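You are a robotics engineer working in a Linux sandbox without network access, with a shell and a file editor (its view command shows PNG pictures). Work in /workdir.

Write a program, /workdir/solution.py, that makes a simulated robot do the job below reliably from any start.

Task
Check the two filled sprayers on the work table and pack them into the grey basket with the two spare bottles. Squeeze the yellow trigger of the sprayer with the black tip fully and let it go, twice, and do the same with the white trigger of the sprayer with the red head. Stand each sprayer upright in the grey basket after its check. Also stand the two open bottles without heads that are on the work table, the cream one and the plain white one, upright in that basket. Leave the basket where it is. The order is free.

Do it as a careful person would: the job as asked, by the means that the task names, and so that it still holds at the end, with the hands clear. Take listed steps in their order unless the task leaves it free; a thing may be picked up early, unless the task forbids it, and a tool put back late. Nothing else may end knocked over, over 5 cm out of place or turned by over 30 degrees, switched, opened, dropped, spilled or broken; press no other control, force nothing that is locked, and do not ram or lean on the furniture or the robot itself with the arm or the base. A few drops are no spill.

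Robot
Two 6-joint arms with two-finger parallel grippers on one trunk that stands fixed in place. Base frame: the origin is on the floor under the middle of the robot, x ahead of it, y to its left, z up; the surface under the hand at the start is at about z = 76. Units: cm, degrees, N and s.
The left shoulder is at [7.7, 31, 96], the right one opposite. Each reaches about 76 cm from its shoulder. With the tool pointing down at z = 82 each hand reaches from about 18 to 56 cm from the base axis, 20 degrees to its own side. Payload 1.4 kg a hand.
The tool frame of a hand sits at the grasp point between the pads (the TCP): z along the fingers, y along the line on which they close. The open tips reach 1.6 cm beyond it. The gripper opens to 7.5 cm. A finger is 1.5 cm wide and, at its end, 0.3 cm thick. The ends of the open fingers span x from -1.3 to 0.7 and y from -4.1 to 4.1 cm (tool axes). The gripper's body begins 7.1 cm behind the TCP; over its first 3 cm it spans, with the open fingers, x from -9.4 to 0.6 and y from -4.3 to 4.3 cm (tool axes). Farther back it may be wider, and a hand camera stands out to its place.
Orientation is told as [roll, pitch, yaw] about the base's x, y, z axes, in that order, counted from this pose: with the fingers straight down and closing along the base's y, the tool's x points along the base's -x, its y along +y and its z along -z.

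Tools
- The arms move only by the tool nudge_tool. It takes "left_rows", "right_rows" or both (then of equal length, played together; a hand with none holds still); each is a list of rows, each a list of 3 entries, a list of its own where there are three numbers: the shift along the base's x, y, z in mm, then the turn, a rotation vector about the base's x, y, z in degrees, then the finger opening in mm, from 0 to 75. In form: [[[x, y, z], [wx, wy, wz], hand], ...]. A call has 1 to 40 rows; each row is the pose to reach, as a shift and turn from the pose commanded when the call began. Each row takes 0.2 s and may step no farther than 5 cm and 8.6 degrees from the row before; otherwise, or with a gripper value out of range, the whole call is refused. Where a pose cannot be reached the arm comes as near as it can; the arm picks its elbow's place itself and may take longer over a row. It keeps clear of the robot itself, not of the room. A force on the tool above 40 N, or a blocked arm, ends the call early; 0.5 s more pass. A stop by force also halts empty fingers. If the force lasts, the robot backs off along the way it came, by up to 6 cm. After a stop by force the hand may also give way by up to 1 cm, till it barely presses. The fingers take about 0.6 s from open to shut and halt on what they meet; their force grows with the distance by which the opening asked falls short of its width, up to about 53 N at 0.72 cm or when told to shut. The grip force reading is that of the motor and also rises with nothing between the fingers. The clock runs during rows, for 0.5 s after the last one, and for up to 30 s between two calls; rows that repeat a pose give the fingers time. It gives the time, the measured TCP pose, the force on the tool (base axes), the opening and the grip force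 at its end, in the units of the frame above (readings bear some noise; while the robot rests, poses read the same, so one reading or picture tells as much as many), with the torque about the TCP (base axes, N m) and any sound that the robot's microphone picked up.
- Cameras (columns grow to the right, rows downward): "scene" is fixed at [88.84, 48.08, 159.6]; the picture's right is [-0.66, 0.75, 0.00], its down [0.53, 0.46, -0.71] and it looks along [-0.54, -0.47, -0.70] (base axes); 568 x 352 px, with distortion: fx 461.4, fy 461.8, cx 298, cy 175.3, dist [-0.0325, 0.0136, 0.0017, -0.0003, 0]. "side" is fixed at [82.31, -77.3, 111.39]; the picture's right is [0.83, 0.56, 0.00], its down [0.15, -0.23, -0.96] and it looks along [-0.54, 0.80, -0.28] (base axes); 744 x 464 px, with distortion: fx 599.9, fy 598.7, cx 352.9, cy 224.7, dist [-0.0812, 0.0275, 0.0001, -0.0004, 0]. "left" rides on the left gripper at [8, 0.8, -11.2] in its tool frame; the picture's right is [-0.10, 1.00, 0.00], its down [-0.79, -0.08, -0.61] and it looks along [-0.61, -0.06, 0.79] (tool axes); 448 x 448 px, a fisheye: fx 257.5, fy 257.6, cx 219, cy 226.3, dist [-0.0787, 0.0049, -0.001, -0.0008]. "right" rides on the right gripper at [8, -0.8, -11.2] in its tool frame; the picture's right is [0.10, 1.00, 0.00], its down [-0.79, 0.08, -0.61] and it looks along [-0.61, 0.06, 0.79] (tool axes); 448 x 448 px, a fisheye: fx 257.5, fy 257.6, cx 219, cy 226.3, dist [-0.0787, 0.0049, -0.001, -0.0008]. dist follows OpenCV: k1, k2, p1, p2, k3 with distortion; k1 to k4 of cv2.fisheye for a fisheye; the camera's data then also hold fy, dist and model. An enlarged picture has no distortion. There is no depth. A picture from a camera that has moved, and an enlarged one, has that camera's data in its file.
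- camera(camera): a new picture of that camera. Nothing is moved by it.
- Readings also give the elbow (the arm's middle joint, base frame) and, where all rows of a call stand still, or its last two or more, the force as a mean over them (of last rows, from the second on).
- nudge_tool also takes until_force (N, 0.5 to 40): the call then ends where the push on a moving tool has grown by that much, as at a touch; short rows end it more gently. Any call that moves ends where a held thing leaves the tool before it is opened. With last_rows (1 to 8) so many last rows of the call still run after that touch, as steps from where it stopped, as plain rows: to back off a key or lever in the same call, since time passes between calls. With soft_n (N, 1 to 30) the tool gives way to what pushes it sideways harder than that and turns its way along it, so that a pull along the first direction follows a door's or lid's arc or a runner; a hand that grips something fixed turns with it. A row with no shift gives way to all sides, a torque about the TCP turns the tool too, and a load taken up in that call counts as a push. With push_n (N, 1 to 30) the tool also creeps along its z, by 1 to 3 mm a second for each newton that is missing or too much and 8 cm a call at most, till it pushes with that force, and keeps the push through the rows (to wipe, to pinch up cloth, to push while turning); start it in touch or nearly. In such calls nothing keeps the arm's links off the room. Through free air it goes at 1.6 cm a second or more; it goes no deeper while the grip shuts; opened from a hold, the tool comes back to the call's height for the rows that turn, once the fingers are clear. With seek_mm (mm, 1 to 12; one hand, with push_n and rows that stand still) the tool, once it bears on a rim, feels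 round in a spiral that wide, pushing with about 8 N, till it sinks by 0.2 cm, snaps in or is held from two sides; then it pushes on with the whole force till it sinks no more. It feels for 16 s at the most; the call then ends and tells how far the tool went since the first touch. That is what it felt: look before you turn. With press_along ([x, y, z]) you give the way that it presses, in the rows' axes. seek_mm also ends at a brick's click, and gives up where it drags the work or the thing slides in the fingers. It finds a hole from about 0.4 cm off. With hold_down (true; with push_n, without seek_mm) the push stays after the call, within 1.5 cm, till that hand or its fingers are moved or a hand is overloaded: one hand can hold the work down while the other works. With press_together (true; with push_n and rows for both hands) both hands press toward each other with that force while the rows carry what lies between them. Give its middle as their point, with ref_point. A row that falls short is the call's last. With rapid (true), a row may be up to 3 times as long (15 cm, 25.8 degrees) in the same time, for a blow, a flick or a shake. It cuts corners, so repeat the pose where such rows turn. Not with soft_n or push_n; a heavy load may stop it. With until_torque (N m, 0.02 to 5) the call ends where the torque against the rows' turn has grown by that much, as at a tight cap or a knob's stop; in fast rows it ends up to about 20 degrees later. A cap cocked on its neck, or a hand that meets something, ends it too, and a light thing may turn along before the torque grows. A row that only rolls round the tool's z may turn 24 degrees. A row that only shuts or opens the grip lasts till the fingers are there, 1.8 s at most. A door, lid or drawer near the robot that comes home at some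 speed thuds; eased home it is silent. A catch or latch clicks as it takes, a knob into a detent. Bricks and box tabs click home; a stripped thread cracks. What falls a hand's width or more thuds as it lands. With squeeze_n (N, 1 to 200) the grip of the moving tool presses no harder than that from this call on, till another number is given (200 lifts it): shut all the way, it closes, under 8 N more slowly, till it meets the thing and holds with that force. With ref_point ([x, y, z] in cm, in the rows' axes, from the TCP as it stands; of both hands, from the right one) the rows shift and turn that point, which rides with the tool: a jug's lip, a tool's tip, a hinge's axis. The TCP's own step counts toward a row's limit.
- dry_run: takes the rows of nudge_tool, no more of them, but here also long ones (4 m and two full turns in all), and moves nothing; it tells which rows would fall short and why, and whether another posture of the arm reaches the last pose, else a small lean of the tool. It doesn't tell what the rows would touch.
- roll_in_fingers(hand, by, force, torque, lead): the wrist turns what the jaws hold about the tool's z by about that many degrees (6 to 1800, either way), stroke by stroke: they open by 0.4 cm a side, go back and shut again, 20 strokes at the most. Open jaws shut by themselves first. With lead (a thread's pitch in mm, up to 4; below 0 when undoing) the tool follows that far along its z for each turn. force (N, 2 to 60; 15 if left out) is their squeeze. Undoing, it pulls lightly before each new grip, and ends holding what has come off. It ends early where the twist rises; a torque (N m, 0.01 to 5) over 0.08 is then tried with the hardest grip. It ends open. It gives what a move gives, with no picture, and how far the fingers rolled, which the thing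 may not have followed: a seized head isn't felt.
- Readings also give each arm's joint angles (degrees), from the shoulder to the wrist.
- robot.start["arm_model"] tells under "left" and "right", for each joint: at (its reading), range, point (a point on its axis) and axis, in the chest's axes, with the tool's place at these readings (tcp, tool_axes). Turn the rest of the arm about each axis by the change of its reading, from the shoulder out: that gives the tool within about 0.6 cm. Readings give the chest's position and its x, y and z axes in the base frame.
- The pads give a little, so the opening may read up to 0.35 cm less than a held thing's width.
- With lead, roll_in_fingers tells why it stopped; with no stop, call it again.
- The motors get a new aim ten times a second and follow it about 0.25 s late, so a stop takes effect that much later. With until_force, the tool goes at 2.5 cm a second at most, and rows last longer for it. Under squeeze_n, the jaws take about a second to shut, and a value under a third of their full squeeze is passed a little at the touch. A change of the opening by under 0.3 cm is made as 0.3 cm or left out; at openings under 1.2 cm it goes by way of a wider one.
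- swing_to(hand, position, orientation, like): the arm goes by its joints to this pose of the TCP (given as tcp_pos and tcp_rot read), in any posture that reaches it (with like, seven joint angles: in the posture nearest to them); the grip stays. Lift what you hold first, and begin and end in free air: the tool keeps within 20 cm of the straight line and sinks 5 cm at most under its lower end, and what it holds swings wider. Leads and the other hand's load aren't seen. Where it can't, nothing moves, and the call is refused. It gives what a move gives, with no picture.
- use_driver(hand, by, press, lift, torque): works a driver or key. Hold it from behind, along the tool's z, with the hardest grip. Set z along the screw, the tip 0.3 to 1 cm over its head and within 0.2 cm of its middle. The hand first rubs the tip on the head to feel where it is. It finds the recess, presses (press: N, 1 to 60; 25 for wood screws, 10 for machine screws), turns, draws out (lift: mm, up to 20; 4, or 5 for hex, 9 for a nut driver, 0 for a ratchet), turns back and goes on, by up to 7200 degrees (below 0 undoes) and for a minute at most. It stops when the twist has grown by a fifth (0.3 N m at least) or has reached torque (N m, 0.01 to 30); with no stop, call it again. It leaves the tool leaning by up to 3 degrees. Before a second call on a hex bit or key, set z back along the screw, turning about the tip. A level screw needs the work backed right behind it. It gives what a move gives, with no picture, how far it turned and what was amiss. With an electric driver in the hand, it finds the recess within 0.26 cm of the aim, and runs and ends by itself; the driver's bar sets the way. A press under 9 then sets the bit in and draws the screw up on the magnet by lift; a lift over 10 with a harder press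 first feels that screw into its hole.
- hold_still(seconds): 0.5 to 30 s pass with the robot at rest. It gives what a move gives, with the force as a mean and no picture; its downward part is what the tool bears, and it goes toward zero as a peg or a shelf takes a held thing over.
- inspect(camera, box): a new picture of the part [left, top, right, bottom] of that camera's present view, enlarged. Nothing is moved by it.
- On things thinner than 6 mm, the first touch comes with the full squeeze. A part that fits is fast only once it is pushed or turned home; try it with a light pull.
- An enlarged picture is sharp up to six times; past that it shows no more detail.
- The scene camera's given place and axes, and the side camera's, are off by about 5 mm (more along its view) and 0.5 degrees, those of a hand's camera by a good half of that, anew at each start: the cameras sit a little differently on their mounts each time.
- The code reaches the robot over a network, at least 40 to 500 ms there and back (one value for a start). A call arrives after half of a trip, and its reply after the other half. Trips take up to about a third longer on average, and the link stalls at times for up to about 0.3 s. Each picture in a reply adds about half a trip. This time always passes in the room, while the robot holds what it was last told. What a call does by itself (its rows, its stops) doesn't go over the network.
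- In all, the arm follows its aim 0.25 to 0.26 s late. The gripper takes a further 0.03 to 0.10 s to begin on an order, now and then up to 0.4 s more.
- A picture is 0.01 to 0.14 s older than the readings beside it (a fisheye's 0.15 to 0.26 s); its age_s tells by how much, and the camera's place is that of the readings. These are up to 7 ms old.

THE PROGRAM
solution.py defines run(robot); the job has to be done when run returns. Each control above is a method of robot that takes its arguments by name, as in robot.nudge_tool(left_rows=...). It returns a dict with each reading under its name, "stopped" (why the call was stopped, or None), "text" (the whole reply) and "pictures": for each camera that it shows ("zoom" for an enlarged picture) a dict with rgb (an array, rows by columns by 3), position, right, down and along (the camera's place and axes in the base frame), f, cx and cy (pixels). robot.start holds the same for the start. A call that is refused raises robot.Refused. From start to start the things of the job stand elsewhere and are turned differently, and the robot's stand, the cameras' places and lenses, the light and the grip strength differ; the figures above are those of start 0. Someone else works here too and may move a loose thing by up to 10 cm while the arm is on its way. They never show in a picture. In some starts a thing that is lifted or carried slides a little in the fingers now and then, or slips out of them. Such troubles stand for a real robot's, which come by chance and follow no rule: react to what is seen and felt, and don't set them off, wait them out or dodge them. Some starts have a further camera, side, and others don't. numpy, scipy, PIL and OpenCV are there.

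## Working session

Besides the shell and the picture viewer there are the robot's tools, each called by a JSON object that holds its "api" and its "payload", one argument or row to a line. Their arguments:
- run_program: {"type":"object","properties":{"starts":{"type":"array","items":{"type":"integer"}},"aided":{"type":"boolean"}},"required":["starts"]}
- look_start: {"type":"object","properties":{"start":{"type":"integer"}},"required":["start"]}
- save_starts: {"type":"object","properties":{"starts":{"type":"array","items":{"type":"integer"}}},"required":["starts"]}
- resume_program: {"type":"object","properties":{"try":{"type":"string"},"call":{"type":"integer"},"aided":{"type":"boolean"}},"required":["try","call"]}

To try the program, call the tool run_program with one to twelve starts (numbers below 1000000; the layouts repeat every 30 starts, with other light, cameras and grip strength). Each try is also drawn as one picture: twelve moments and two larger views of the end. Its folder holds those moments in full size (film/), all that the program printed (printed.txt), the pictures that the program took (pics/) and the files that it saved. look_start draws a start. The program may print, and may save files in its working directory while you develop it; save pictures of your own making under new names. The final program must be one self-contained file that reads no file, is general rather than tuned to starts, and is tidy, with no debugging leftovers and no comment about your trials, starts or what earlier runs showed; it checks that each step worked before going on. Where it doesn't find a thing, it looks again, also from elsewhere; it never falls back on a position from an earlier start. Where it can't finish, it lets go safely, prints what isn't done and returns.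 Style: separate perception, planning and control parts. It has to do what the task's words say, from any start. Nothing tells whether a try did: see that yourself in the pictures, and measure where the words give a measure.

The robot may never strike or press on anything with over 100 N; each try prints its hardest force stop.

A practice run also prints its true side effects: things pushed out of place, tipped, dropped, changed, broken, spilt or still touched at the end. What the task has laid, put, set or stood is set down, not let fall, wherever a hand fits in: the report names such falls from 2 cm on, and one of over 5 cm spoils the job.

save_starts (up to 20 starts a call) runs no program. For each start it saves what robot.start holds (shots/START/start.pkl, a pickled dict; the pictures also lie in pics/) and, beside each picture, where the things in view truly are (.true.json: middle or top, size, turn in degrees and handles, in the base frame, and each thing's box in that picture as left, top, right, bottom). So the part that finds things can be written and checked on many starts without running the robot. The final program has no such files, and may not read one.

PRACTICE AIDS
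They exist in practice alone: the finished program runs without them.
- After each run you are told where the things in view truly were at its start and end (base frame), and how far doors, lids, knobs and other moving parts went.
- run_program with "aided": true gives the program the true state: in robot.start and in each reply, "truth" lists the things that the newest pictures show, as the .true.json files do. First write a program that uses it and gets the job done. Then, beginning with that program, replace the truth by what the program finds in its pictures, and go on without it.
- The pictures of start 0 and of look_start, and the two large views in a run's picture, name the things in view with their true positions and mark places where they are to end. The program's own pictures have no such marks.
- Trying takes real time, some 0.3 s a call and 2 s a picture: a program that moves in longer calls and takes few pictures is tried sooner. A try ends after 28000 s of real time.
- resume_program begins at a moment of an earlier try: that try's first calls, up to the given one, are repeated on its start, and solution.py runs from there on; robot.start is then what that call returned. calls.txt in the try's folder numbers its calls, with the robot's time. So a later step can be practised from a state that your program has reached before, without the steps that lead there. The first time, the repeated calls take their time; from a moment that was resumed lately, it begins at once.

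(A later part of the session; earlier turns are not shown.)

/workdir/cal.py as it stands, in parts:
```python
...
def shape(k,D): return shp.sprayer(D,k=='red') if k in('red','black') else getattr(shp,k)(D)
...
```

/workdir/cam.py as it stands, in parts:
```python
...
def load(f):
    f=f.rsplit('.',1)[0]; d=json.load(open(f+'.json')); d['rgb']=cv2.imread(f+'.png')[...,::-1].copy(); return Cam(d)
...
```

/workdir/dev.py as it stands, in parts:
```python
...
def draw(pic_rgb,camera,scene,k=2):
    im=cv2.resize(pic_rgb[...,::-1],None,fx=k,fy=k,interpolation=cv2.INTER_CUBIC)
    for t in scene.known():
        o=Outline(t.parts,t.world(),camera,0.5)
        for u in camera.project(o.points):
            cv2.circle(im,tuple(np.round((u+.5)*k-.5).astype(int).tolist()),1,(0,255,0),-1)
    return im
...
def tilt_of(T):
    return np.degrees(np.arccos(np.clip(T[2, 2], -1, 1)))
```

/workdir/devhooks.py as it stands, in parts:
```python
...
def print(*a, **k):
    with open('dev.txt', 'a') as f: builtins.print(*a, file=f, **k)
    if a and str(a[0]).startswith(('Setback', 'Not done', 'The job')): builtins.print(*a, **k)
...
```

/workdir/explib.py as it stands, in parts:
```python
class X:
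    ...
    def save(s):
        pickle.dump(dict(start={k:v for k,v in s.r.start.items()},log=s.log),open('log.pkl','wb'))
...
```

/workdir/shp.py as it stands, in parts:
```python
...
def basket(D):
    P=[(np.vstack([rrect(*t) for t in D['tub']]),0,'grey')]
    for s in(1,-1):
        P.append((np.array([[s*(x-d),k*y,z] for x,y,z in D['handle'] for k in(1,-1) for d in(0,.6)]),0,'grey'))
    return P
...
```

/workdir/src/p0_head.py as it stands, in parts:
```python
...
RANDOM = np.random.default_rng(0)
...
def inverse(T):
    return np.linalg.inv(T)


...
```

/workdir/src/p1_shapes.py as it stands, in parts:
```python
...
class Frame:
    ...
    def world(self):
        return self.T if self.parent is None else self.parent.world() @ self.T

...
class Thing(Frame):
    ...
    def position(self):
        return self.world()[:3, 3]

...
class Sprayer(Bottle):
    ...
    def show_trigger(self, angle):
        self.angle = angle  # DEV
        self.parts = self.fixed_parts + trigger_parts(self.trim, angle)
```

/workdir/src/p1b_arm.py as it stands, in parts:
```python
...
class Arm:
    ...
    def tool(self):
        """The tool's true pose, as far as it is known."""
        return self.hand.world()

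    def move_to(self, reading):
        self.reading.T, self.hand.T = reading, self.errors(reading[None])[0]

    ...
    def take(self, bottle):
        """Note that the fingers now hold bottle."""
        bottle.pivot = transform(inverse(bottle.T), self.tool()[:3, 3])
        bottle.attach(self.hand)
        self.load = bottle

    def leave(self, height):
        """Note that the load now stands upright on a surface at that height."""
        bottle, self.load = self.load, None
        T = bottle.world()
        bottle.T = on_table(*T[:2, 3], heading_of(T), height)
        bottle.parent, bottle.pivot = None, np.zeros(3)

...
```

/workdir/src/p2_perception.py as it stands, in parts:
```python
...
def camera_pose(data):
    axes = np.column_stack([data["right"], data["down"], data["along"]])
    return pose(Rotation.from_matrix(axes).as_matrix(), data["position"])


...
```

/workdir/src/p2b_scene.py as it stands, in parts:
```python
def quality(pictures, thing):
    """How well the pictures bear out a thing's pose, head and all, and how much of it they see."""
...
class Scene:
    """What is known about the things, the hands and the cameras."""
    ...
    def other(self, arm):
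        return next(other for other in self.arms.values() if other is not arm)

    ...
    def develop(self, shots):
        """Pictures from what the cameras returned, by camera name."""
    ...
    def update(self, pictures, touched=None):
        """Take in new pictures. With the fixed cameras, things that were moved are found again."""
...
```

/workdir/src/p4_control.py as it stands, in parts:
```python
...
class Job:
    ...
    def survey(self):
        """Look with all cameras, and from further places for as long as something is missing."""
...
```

View /workdir/v.png

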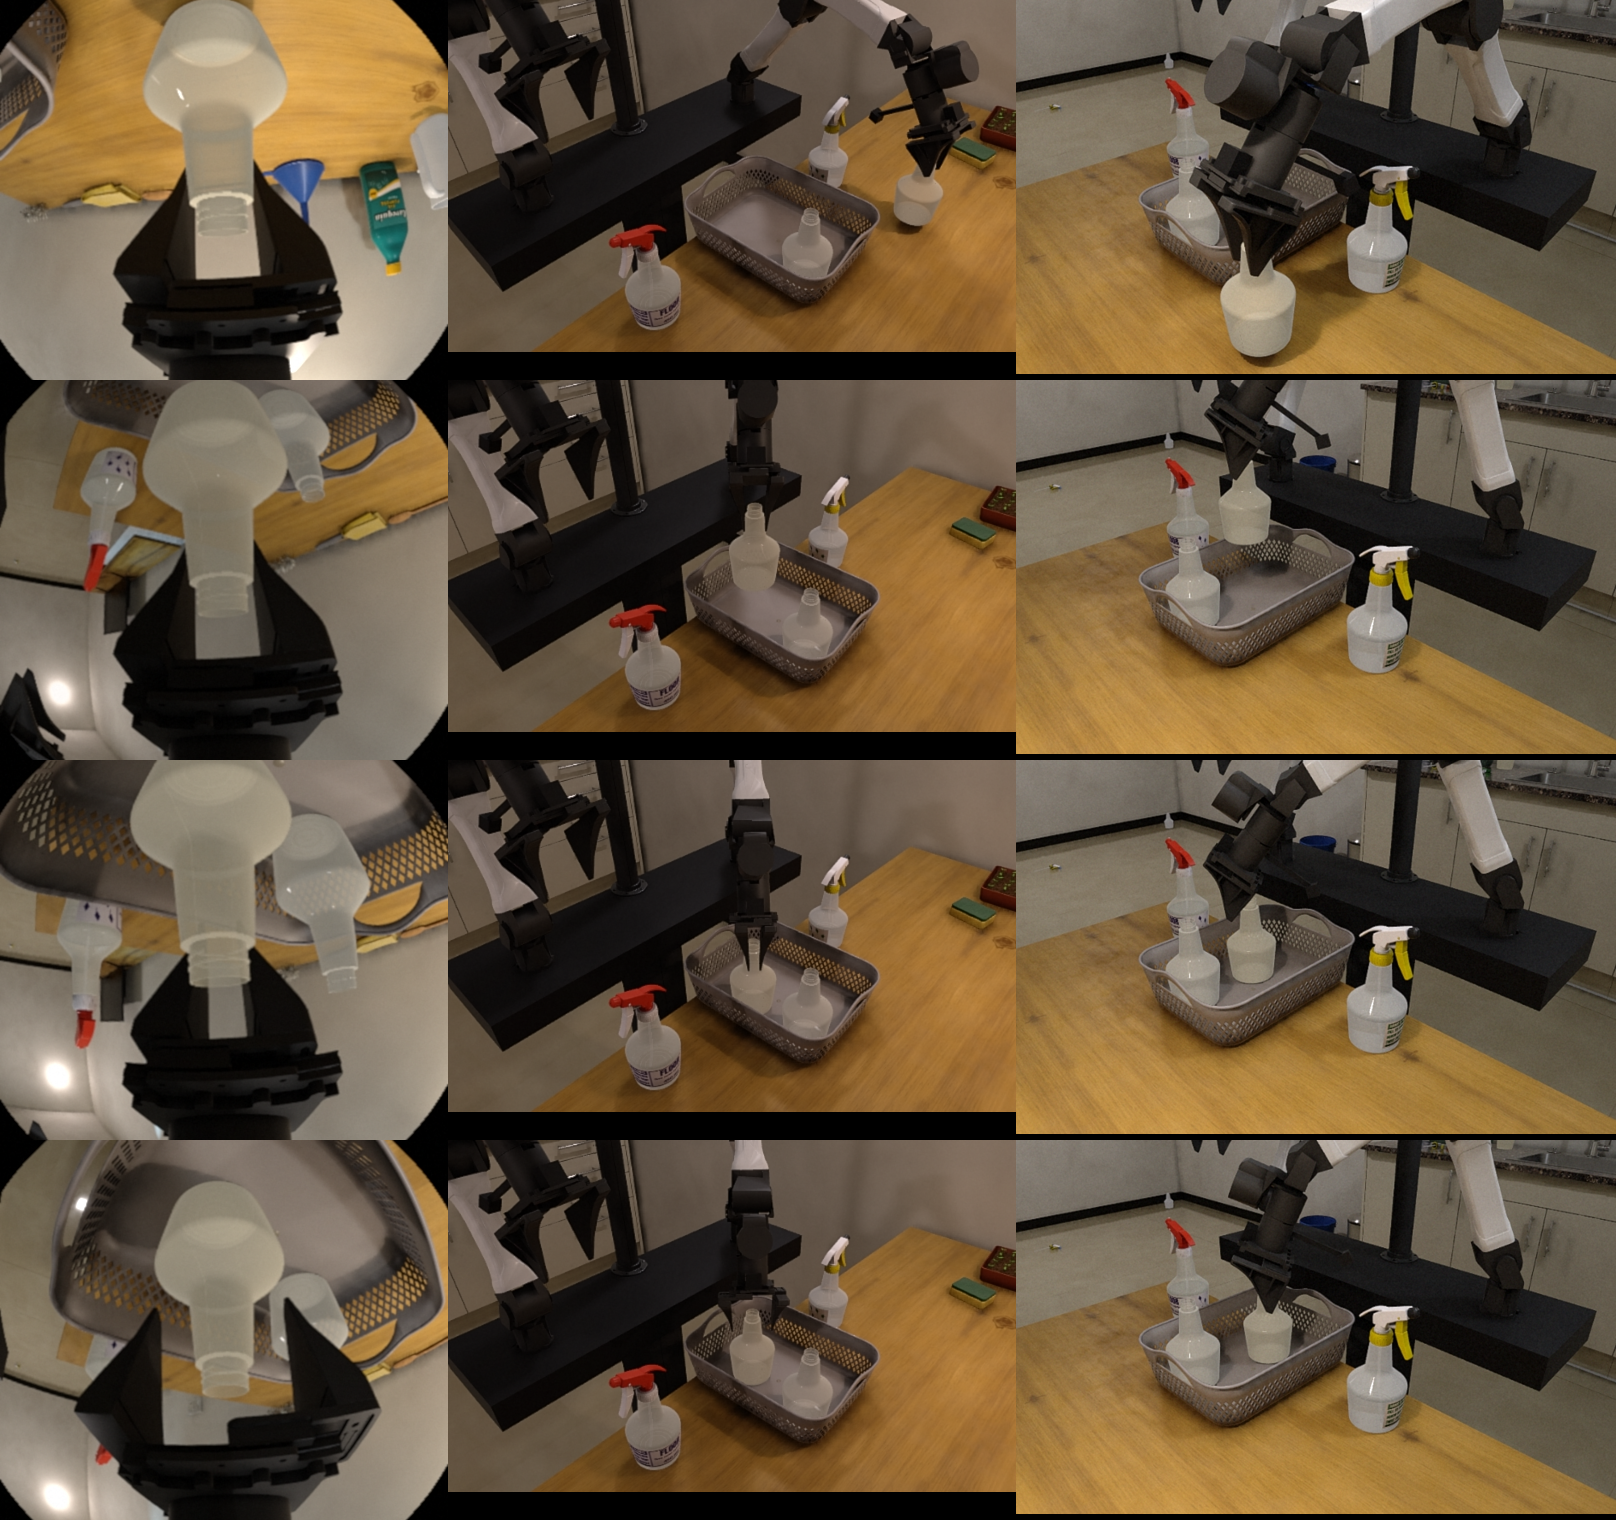

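```bash
cd /workdir; cat > t35.py <<'EOF'
from dev import *
import json
from PIL import Image, ImageDraw
d='runs/038_start70547/pics/'
def cam(n,k): return camera_pose(json.load(open(d+f'{n:03d}_{k}.json')))
C=np.eye(4); C[:3,:3]=Rotation.from_matrix(np.array([[-0.10,1,0],[-0.79,-0.08,-0.61],[-0.61,-0.06,0.79]]).T).as_matrix(); C[:3,3]=[8,0.8,-11.2]
for n in (157,162,168,184,189):
    T=cam(n,'left')@inverse(C); print(n,T[:3,3],'pitch',np.degrees(np.arccos(-T[2,2])).round(1),'head',np.degrees(np.arctan2(T[1,2],T[0,2])).round(1))
W=Image.new('RGB',(1600,1200))
for i,(a,b,c) in enumerate([(168,169,170),(184,185,186),(189,190,191)]):
    W.paste(Image.open(d+f'{a:03d}_left.png').crop((100,100,340,340)).resize((400,400),Image.LANCZOS),(0,i*400))
    W.paste(Image.open(d+f'{b:03d}_scene.png').crop((230,100,440,300)).resize((420,400),Image.LANCZOS),(400,i*400))
    W.paste(Image.open(d+f'{c:03d}_side.png').crop((150,60,450,320)).resize((460,400),Image.LANCZOS),(820,i*400))
W.crop((0,0,1280,1200)).save('v.png')
EOF
python3 t35.py
```

```text
157 [60.02 24.89 89.77] pitch 38.0 head -8.1
162 [60.58 24.81 92.55] pitch 37.7 head -8.0
168 [ 39.04  -4.16 102.26] pitch 39.1 head -48.5
184 [39.92 -5.31 90.1 ] pitch 39.8 head -48.0
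189 [35.15 -0.43 89.25] pitch 26.7 head -49.1
```

View /workdir/v.png

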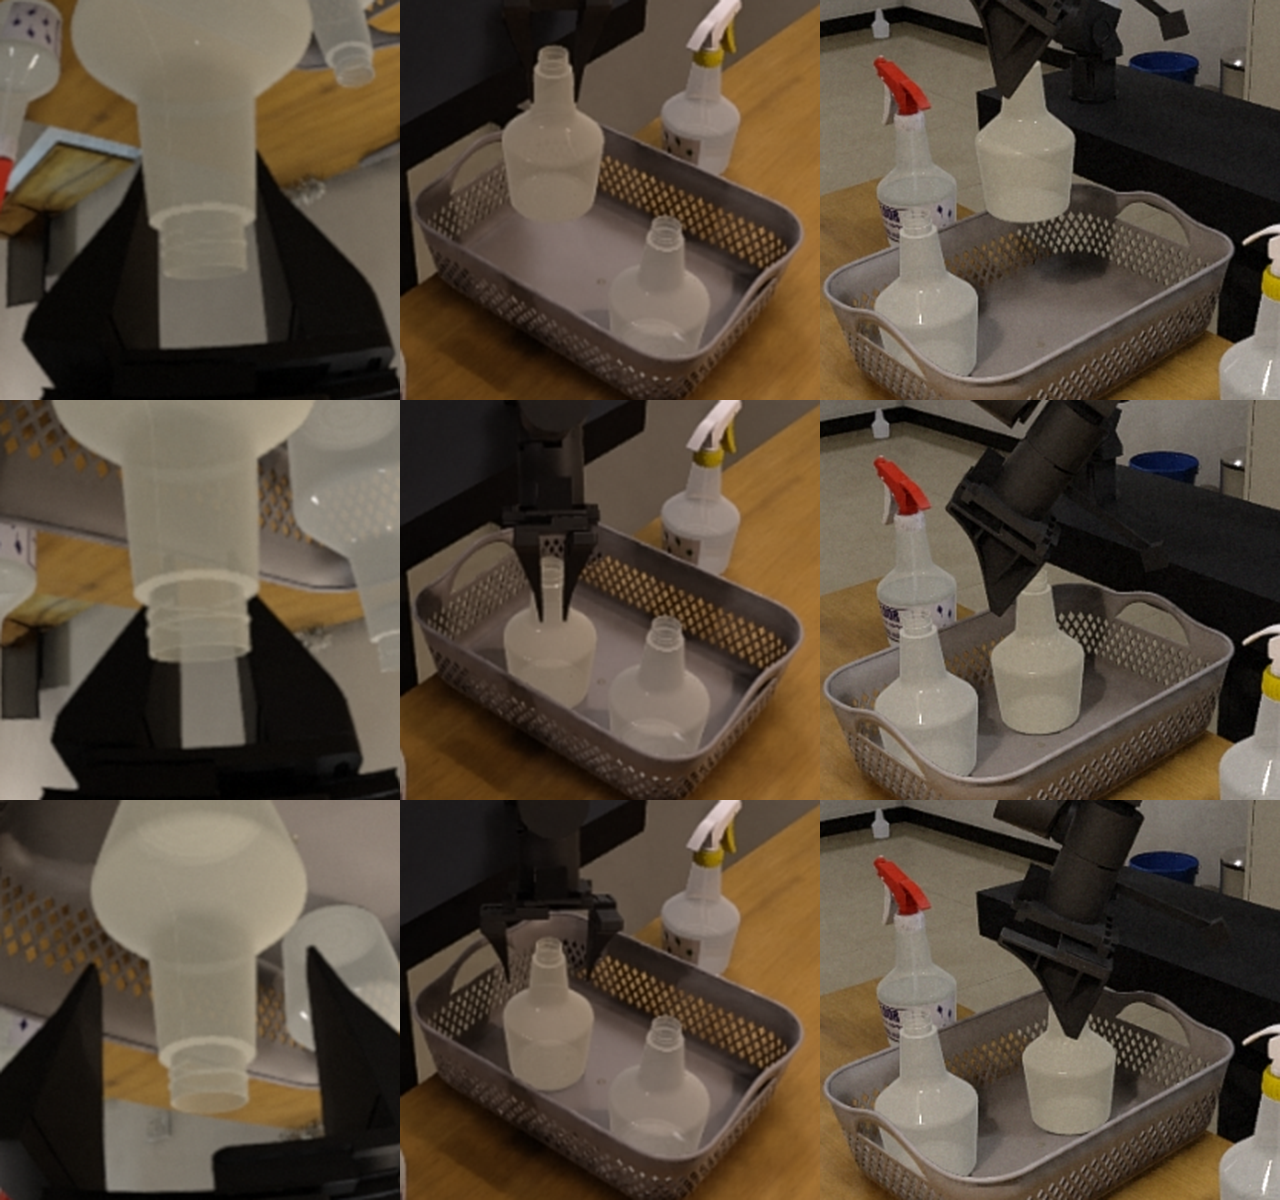

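```bash
cd /workdir; cat > t36.py <<'EOF'
from dev import *
import json, os, re
from PIL import Image
d='runs/038_start70547/pics/'
def shot(f):
    s=json.load(open(d+f[:-4]+'.json')); s['rgb']=np.array(Image.open(d+f).convert('RGB')); return s
files=sorted(f for f in os.listdir(d) if f.endswith('png') and not f.startswith('000'))
groups=[]
for f in files:
    n=int(f[:3])
    if groups and n==groups[-1][-1][0]+1: groups[-1].append((n,f))
    else: groups.append([(n,f)])
start=pickle.load(open('runs/039_start70547/start.pkl','rb'))
seed=int(sys.argv[1]); RANDOM=np.random.default_rng(seed)
sc=Scene(start)
rest={}
import io,contextlib
for g in groups:
    n=g[0][0]
    if n>191: break
    shots={f[4:-4]:shot(f) for _,f in g}
    name=list(shots)[0]
    if n==7:
        with contextlib.redirect_stdout(io.StringIO()): sc.survey(sc.develop(shots))
        rest={k:a.reading.T.copy() for k,a in sc.arms.items()}
        print([np.round(t.position()[:2],1) for t in sc.things]); continue
    arm=sc.arms[name]; sc.other(arm).move_to(rest[sc.other(arm).name]); touched=None
    arm.width=4.75 if n in (32,42,84,95) else 3.4 if n in (123,129,138,162,168) else 2.0 if n==184 else 7.5
    near=min(sc.bottles,key=lambda b:np.linalg.norm(b.position()[:2]-arm.tool()[:2,3]))
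    if n in (123,162): arm.take(near)
    if n in (143,189): touched=arm.load; arm.leave(76.3)
    if n in (32,42,84,95,34,44,86,97): touched=near
    if n in (32,42,84,95): near.show_trigger(20)
    pics=sc.develop(shots)
    before=arm.load.world() if arm.load else None
    if n in(168,184): pickle.dump((sc,pics),open(f'/tmp/s{n}.pkl','wb'))
    buf=io.StringIO()
    with contextlib.redirect_stdout(buf): sc.update(pics,touched)
    if near.has_head: near.show_trigger(0)
    if n>100:
        print(n,name,re.findall(r'agree.*',buf.getvalue()),'basket',sc.basket.position()[:2])
        if arm.load:
            W=arm.load.world(); print('   load',before[:3,3],'->',W[:3,3],'tilt',round(tilt_of(W),1),'grip',inverse(arm.load.T)[:3,3],'q',[np.round(quality([p],arm.load),2) for p in pics])
    if n in (162,168,184,189):
        ims=[draw(p.rgb,p.camera,sc,2) for p in pics]; ims=[cv2.resize(i,(int(i.shape[1]*520/i.shape[0]),520),interpolation=cv2.INTER_AREA) for i in ims]; cv2.imwrite(f'r{n}_{seed}.png',np.hstack(ims))
EOF
export OMP_NUM_THREADS=1; python3 t36.py 0 > o1.txt 2>&1 & python3 t36.py 1 > o2.txt 2>&1; wait; cat o1.txt o2.txt
```

```text
[array([42.3,  1.6]), array([ 37.5, -27. ]), array([37.4, 26.8]), array([60.1, 24.9]), array([ 49.4, -23.2])]
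110 right ['agree r 0.82 step [-0.2 -0.4 -0.1  0.   0.7  0. ]'] basket [42.32  1.64]
114 right ['agree r 0.88 step [-0.2 -0.1  0.1  0.5  0.3 -0.2]'] basket [42.32  1.64]
118 right ['agree r 0.85 step [ 0.1  0.2 -0.1 -0.1  0.1 -0.1]'] basket [42.34  1.61]
123 right ['agree r 0.60 step [ 0.1  0.   0.   0.  -0.2 -0.2]'] basket [42.35  1.63]
   load [ 49.61 -23.15  78.28] -> [ 49.3  -22.97  78.19] tilt 0.9 grip [-0.25  0.12 12.79] q [array([0.9, 1. ]), array([0.99, 0.58]), array([0.73, 0.5 ])]
129 right ['agree r 0.81 step [ 0.2 -0.3 -0.1  0.4  0.3 -0. ]'] basket [42.33  1.62]
   load [51.32 -2.95 87.59] -> [51.36 -3.37 87.49] tilt 0.9 grip [-0.27  0.12 12.82] q [array([0.79, 1.  ]), array([0.68, 0.73]), array([0.77, 0.87])]
138 right ['agree r 0.64 step [ 0.   0.1 -0.1 -0.2 -0.4 -0.1]'] basket [42.33  1.62]
   load [52.27 -2.29 76.27] -> [51.96 -2.28 76.32] tilt 1.3 grip [-0.18  0.1  12.8 ] q [array([0.72, 1.  ]), array([0.7 , 0.35]), array([0.75, 0.5 ])]
143 right ['agree r 0.66 step [ 0.1 -0.  -0.   0.1  0.2  0.2]'] basket [42.33  1.6 ]
149 left ['agree l 0.79 step [-0.1  0.1 -0.3  0.   0.3  0. ]'] basket [42.34  1.61]
153 left ['agree l 0.89 step [ 0.   0.  -0.1 -0.1  0.  -0.1]'] basket [42.33  1.59]
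157 left ['agree l 0.83 step [-0.  -0.   0.  -0.1  0.1 -0.1]'] basket [42.33  1.59]
162 left ['agree l 0.16 step [ 0.1 -0.   0.1  0.2 -0.  -0. ]'] basket [42.34  1.6 ]
   load [60.56 24.84 78.78] -> [59.94 24.87 78.89] tilt 0.8 grip [ 0.48  0.02 12.93] q [array([0.91, 1.  ]), array([0.96, 0.72]), array([0.96, 0.74])]
168 left ['agree l 0.78 step [ 0.2  0.2 -0.  -0.4  0.5  0. ]'] basket [42.33  1.6 ]
   load [39.47 -3.43 88.42] -> [39.49 -3.01 88.38] tilt 1.3 grip [ 0.7   0.01 12.86] q [array([0.72, 1.  ]), array([0.64, 0.66]), array([0.66, 0.76])]
184 left ['agree l 0.66 step [-0.4  0.1 -0.2 -0.2 -0.2  0.1]'] basket [42.34  1.61]
   load [40.49 -4.33 76.2 ] -> [38.87 -2.63 76.35] tilt 0.2 grip [ 2.71 -0.01 13.11] q [array([0.67, 0.9 ]), array([0.58, 0.4 ]), array([0.68, 0.81])]
189 left ['agree l 0.70 step [ 0.3 -0.1  0.2  0.   0.4  0.1]'] basket [42.34  1.62]
[array([42.3,  1.6]), array([ 37.5, -27. ]), array([37.4, 26.8]), array([60.1, 24.9]), array([ 49.4, -23.2])]
110 right ['agree r 0.82 step [-0.2 -0.4 -0.1  0.   0.7  0. ]'] basket [42.32  1.64]
114 right ['agree r 0.88 step [-0.2 -0.1  0.1  0.5  0.3 -0.2]'] basket [42.32  1.64]
118 right ['agree r 0.85 step [ 0.1  0.2 -0.1 -0.1  0.1 -0.1]'] basket [42.34  1.61]
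123 right ['agree r 0.60 step [ 0.1  0.   0.   0.  -0.2 -0.2]'] basket [42.35  1.63]
   load [ 49.61 -23.15  78.28] -> [ 49.3  -22.97  78.19] tilt 0.9 grip [-0.25  0.12 12.79] q [array([0.9, 1. ]), array([0.99, 0.58]), array([0.73, 0.5 ])]
129 right ['agree r 0.81 step [ 0.2 -0.3 -0.1  0.4  0.3 -0. ]'] basket [42.33  1.62]
   load [51.32 -2.95 87.59] -> [51.36 -3.37 87.49] tilt 0.9 grip [-0.27  0.12 12.82] q [array([0.79, 1.  ]), array([0.68, 0.73]), array([0.77, 0.87])]
138 right ['agree r 0.64 step [ 0.   0.1 -0.1 -0.2 -0.4 -0.1]'] basket [42.33  1.62]
   load [52.27 -2.29 76.27] -> [51.96 -2.28 76.32] tilt 1.3 grip [-0.18  0.1  12.8 ] q [array([0.72, 1.  ]), array([0.7 , 0.35]), array([0.75, 0.5 ])]
143 right ['agree r 0.66 step [ 0.1 -0.  -0.   0.1  0.2  0.2]'] basket [42.33  1.6 ]
149 left ['agree l 0.79 step [-0.1  0.1 -0.3  0.   0.3  0. ]'] basket [42.34  1.61]
153 left ['agree l 0.89 step [ 0.   0.  -0.1 -0.1  0.  -0.1]'] basket [42.33  1.59]
157 left ['agree l 0.83 step [-0.  -0.   0.  -0.1  0.1 -0.1]'] basket [42.33  1.59]
162 left ['agree l 0.16 step [ 0.1 -0.   0.1  0.2 -0.  -0. ]'] basket [42.34  1.6 ]
   load [60.56 24.84 78.78] -> [59.94 24.87 78.89] tilt 0.8 grip [ 0.48  0.02 12.93] q [array([0.91, 1.  ]), array([0.96, 0.72]), array([0.96, 0.74])]
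168 left ['agree l 0.78 step [ 0.2  0.2 -0.  -0.4  0.5  0. ]'] basket [42.33  1.6 ]
   load [39.47 -3.43 88.42] -> [39.49 -3.01 88.38] tilt 1.3 grip [ 0.7   0.01 12.86] q [array([0.72, 1.  ]), array([0.64, 0.66]), array([0.66, 0.76])]
184 left ['agree l 0.66 step [-0.4  0.1 -0.2 -0.2 -0.2  0.1]'] basket [42.34  1.61]
   load [40.49 -4.33 76.2 ] -> [38.87 -2.63 76.35] tilt 0.2 grip [ 2.71 -0.01 13.11] q [array([0.67, 0.9 ]), array([0.58, 0.4 ]), array([0.68, 0.81])]
189 left ['agree l 0.70 step [ 0.3 -0.1  0.2  0.   0.4  0.1]'] basket [42.34  1.62]
```

```bash
cd /workdir; python3 - <<'EOF'
import glob,re,numpy as np
S=[];L=[]
for f in glob.glob('runs/03[1-9]_*/dev.txt'):
    t=open(f).read()
    for m in re.finditer(r'settle (.*) sag',t):
        v=[float(x.rstrip('r')) for x in m[1].split()]
        S.append((sum(v[1:]),m[1],f))
    for m in re.finditer(r'lower (\S+) -> (\S+).*\n(?:   lower (\S+) -> (\S+).*\n)*',t):
        if float(m[1])>0.6: L.append((float(m[2]),float(m[4] or m[2])))
S.sort(reverse=True); print(len(S),np.percentile([s[0] for s in S],[50,90,99]))
for s in S[:14]: print(round(s[0],2),s[1],s[2][5:20])
L=np.array(L); print(len(L),np.percentile(L,[0,1,10,50,90,99,100],axis=0).T)
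EOF
```

```text
1348 [ 0.25   1.686 23.94 ]
24.42 4.11 4.07 4.07 4.07 4.07 4.07 4.07 034_start51010/
24.42 4.08 4.07 4.07 4.07 4.07 4.07 4.07 034_start51010/
24.42 4.06 4.07 4.07 4.07 4.07 4.07 4.07 034_start51010/
24.42 4.06 4.07 4.07 4.07 4.07 4.07 4.07 034_start51010/
24.36 4.10 4.06 4.06 4.06 4.06 4.06 4.06 034_start51010/
24.36 4.08 4.06 4.06 4.06 4.06 4.06 4.06 034_start51010/
24.36 4.06 4.06 4.06 4.06 4.06 4.06 4.06 034_start51010/
24.33 4.11 4.07 4.07 4.07 4.07 4.07 3.98 034_start51010/
24.3 4.07 4.05 4.05 4.05 4.05 4.05 4.05 034_start51010/
24.06 4.03 4.01 4.01 4.01 4.01 4.01 4.01 034_start51010/
24.06 4.03 4.01 4.01 4.01 4.01 4.01 4.01 034_start51010/
24.0 4.02 4.00 4.00 4.00 4.00 4.00 4.00 034_start51010/
23.94 4.02 3.99 3.99 3.99 3.99 3.99 3.99 034_start51010/
23.94 4.02 3.99 3.99 3.99 3.99 3.99 3.99 034_start51010/
231 [[-0.21  -0.19  -0.1    0.01   0.36   0.948  1.01 ]
 [-0.37  -0.244 -0.16  -0.04   0.13   0.414  0.47 ]]
```

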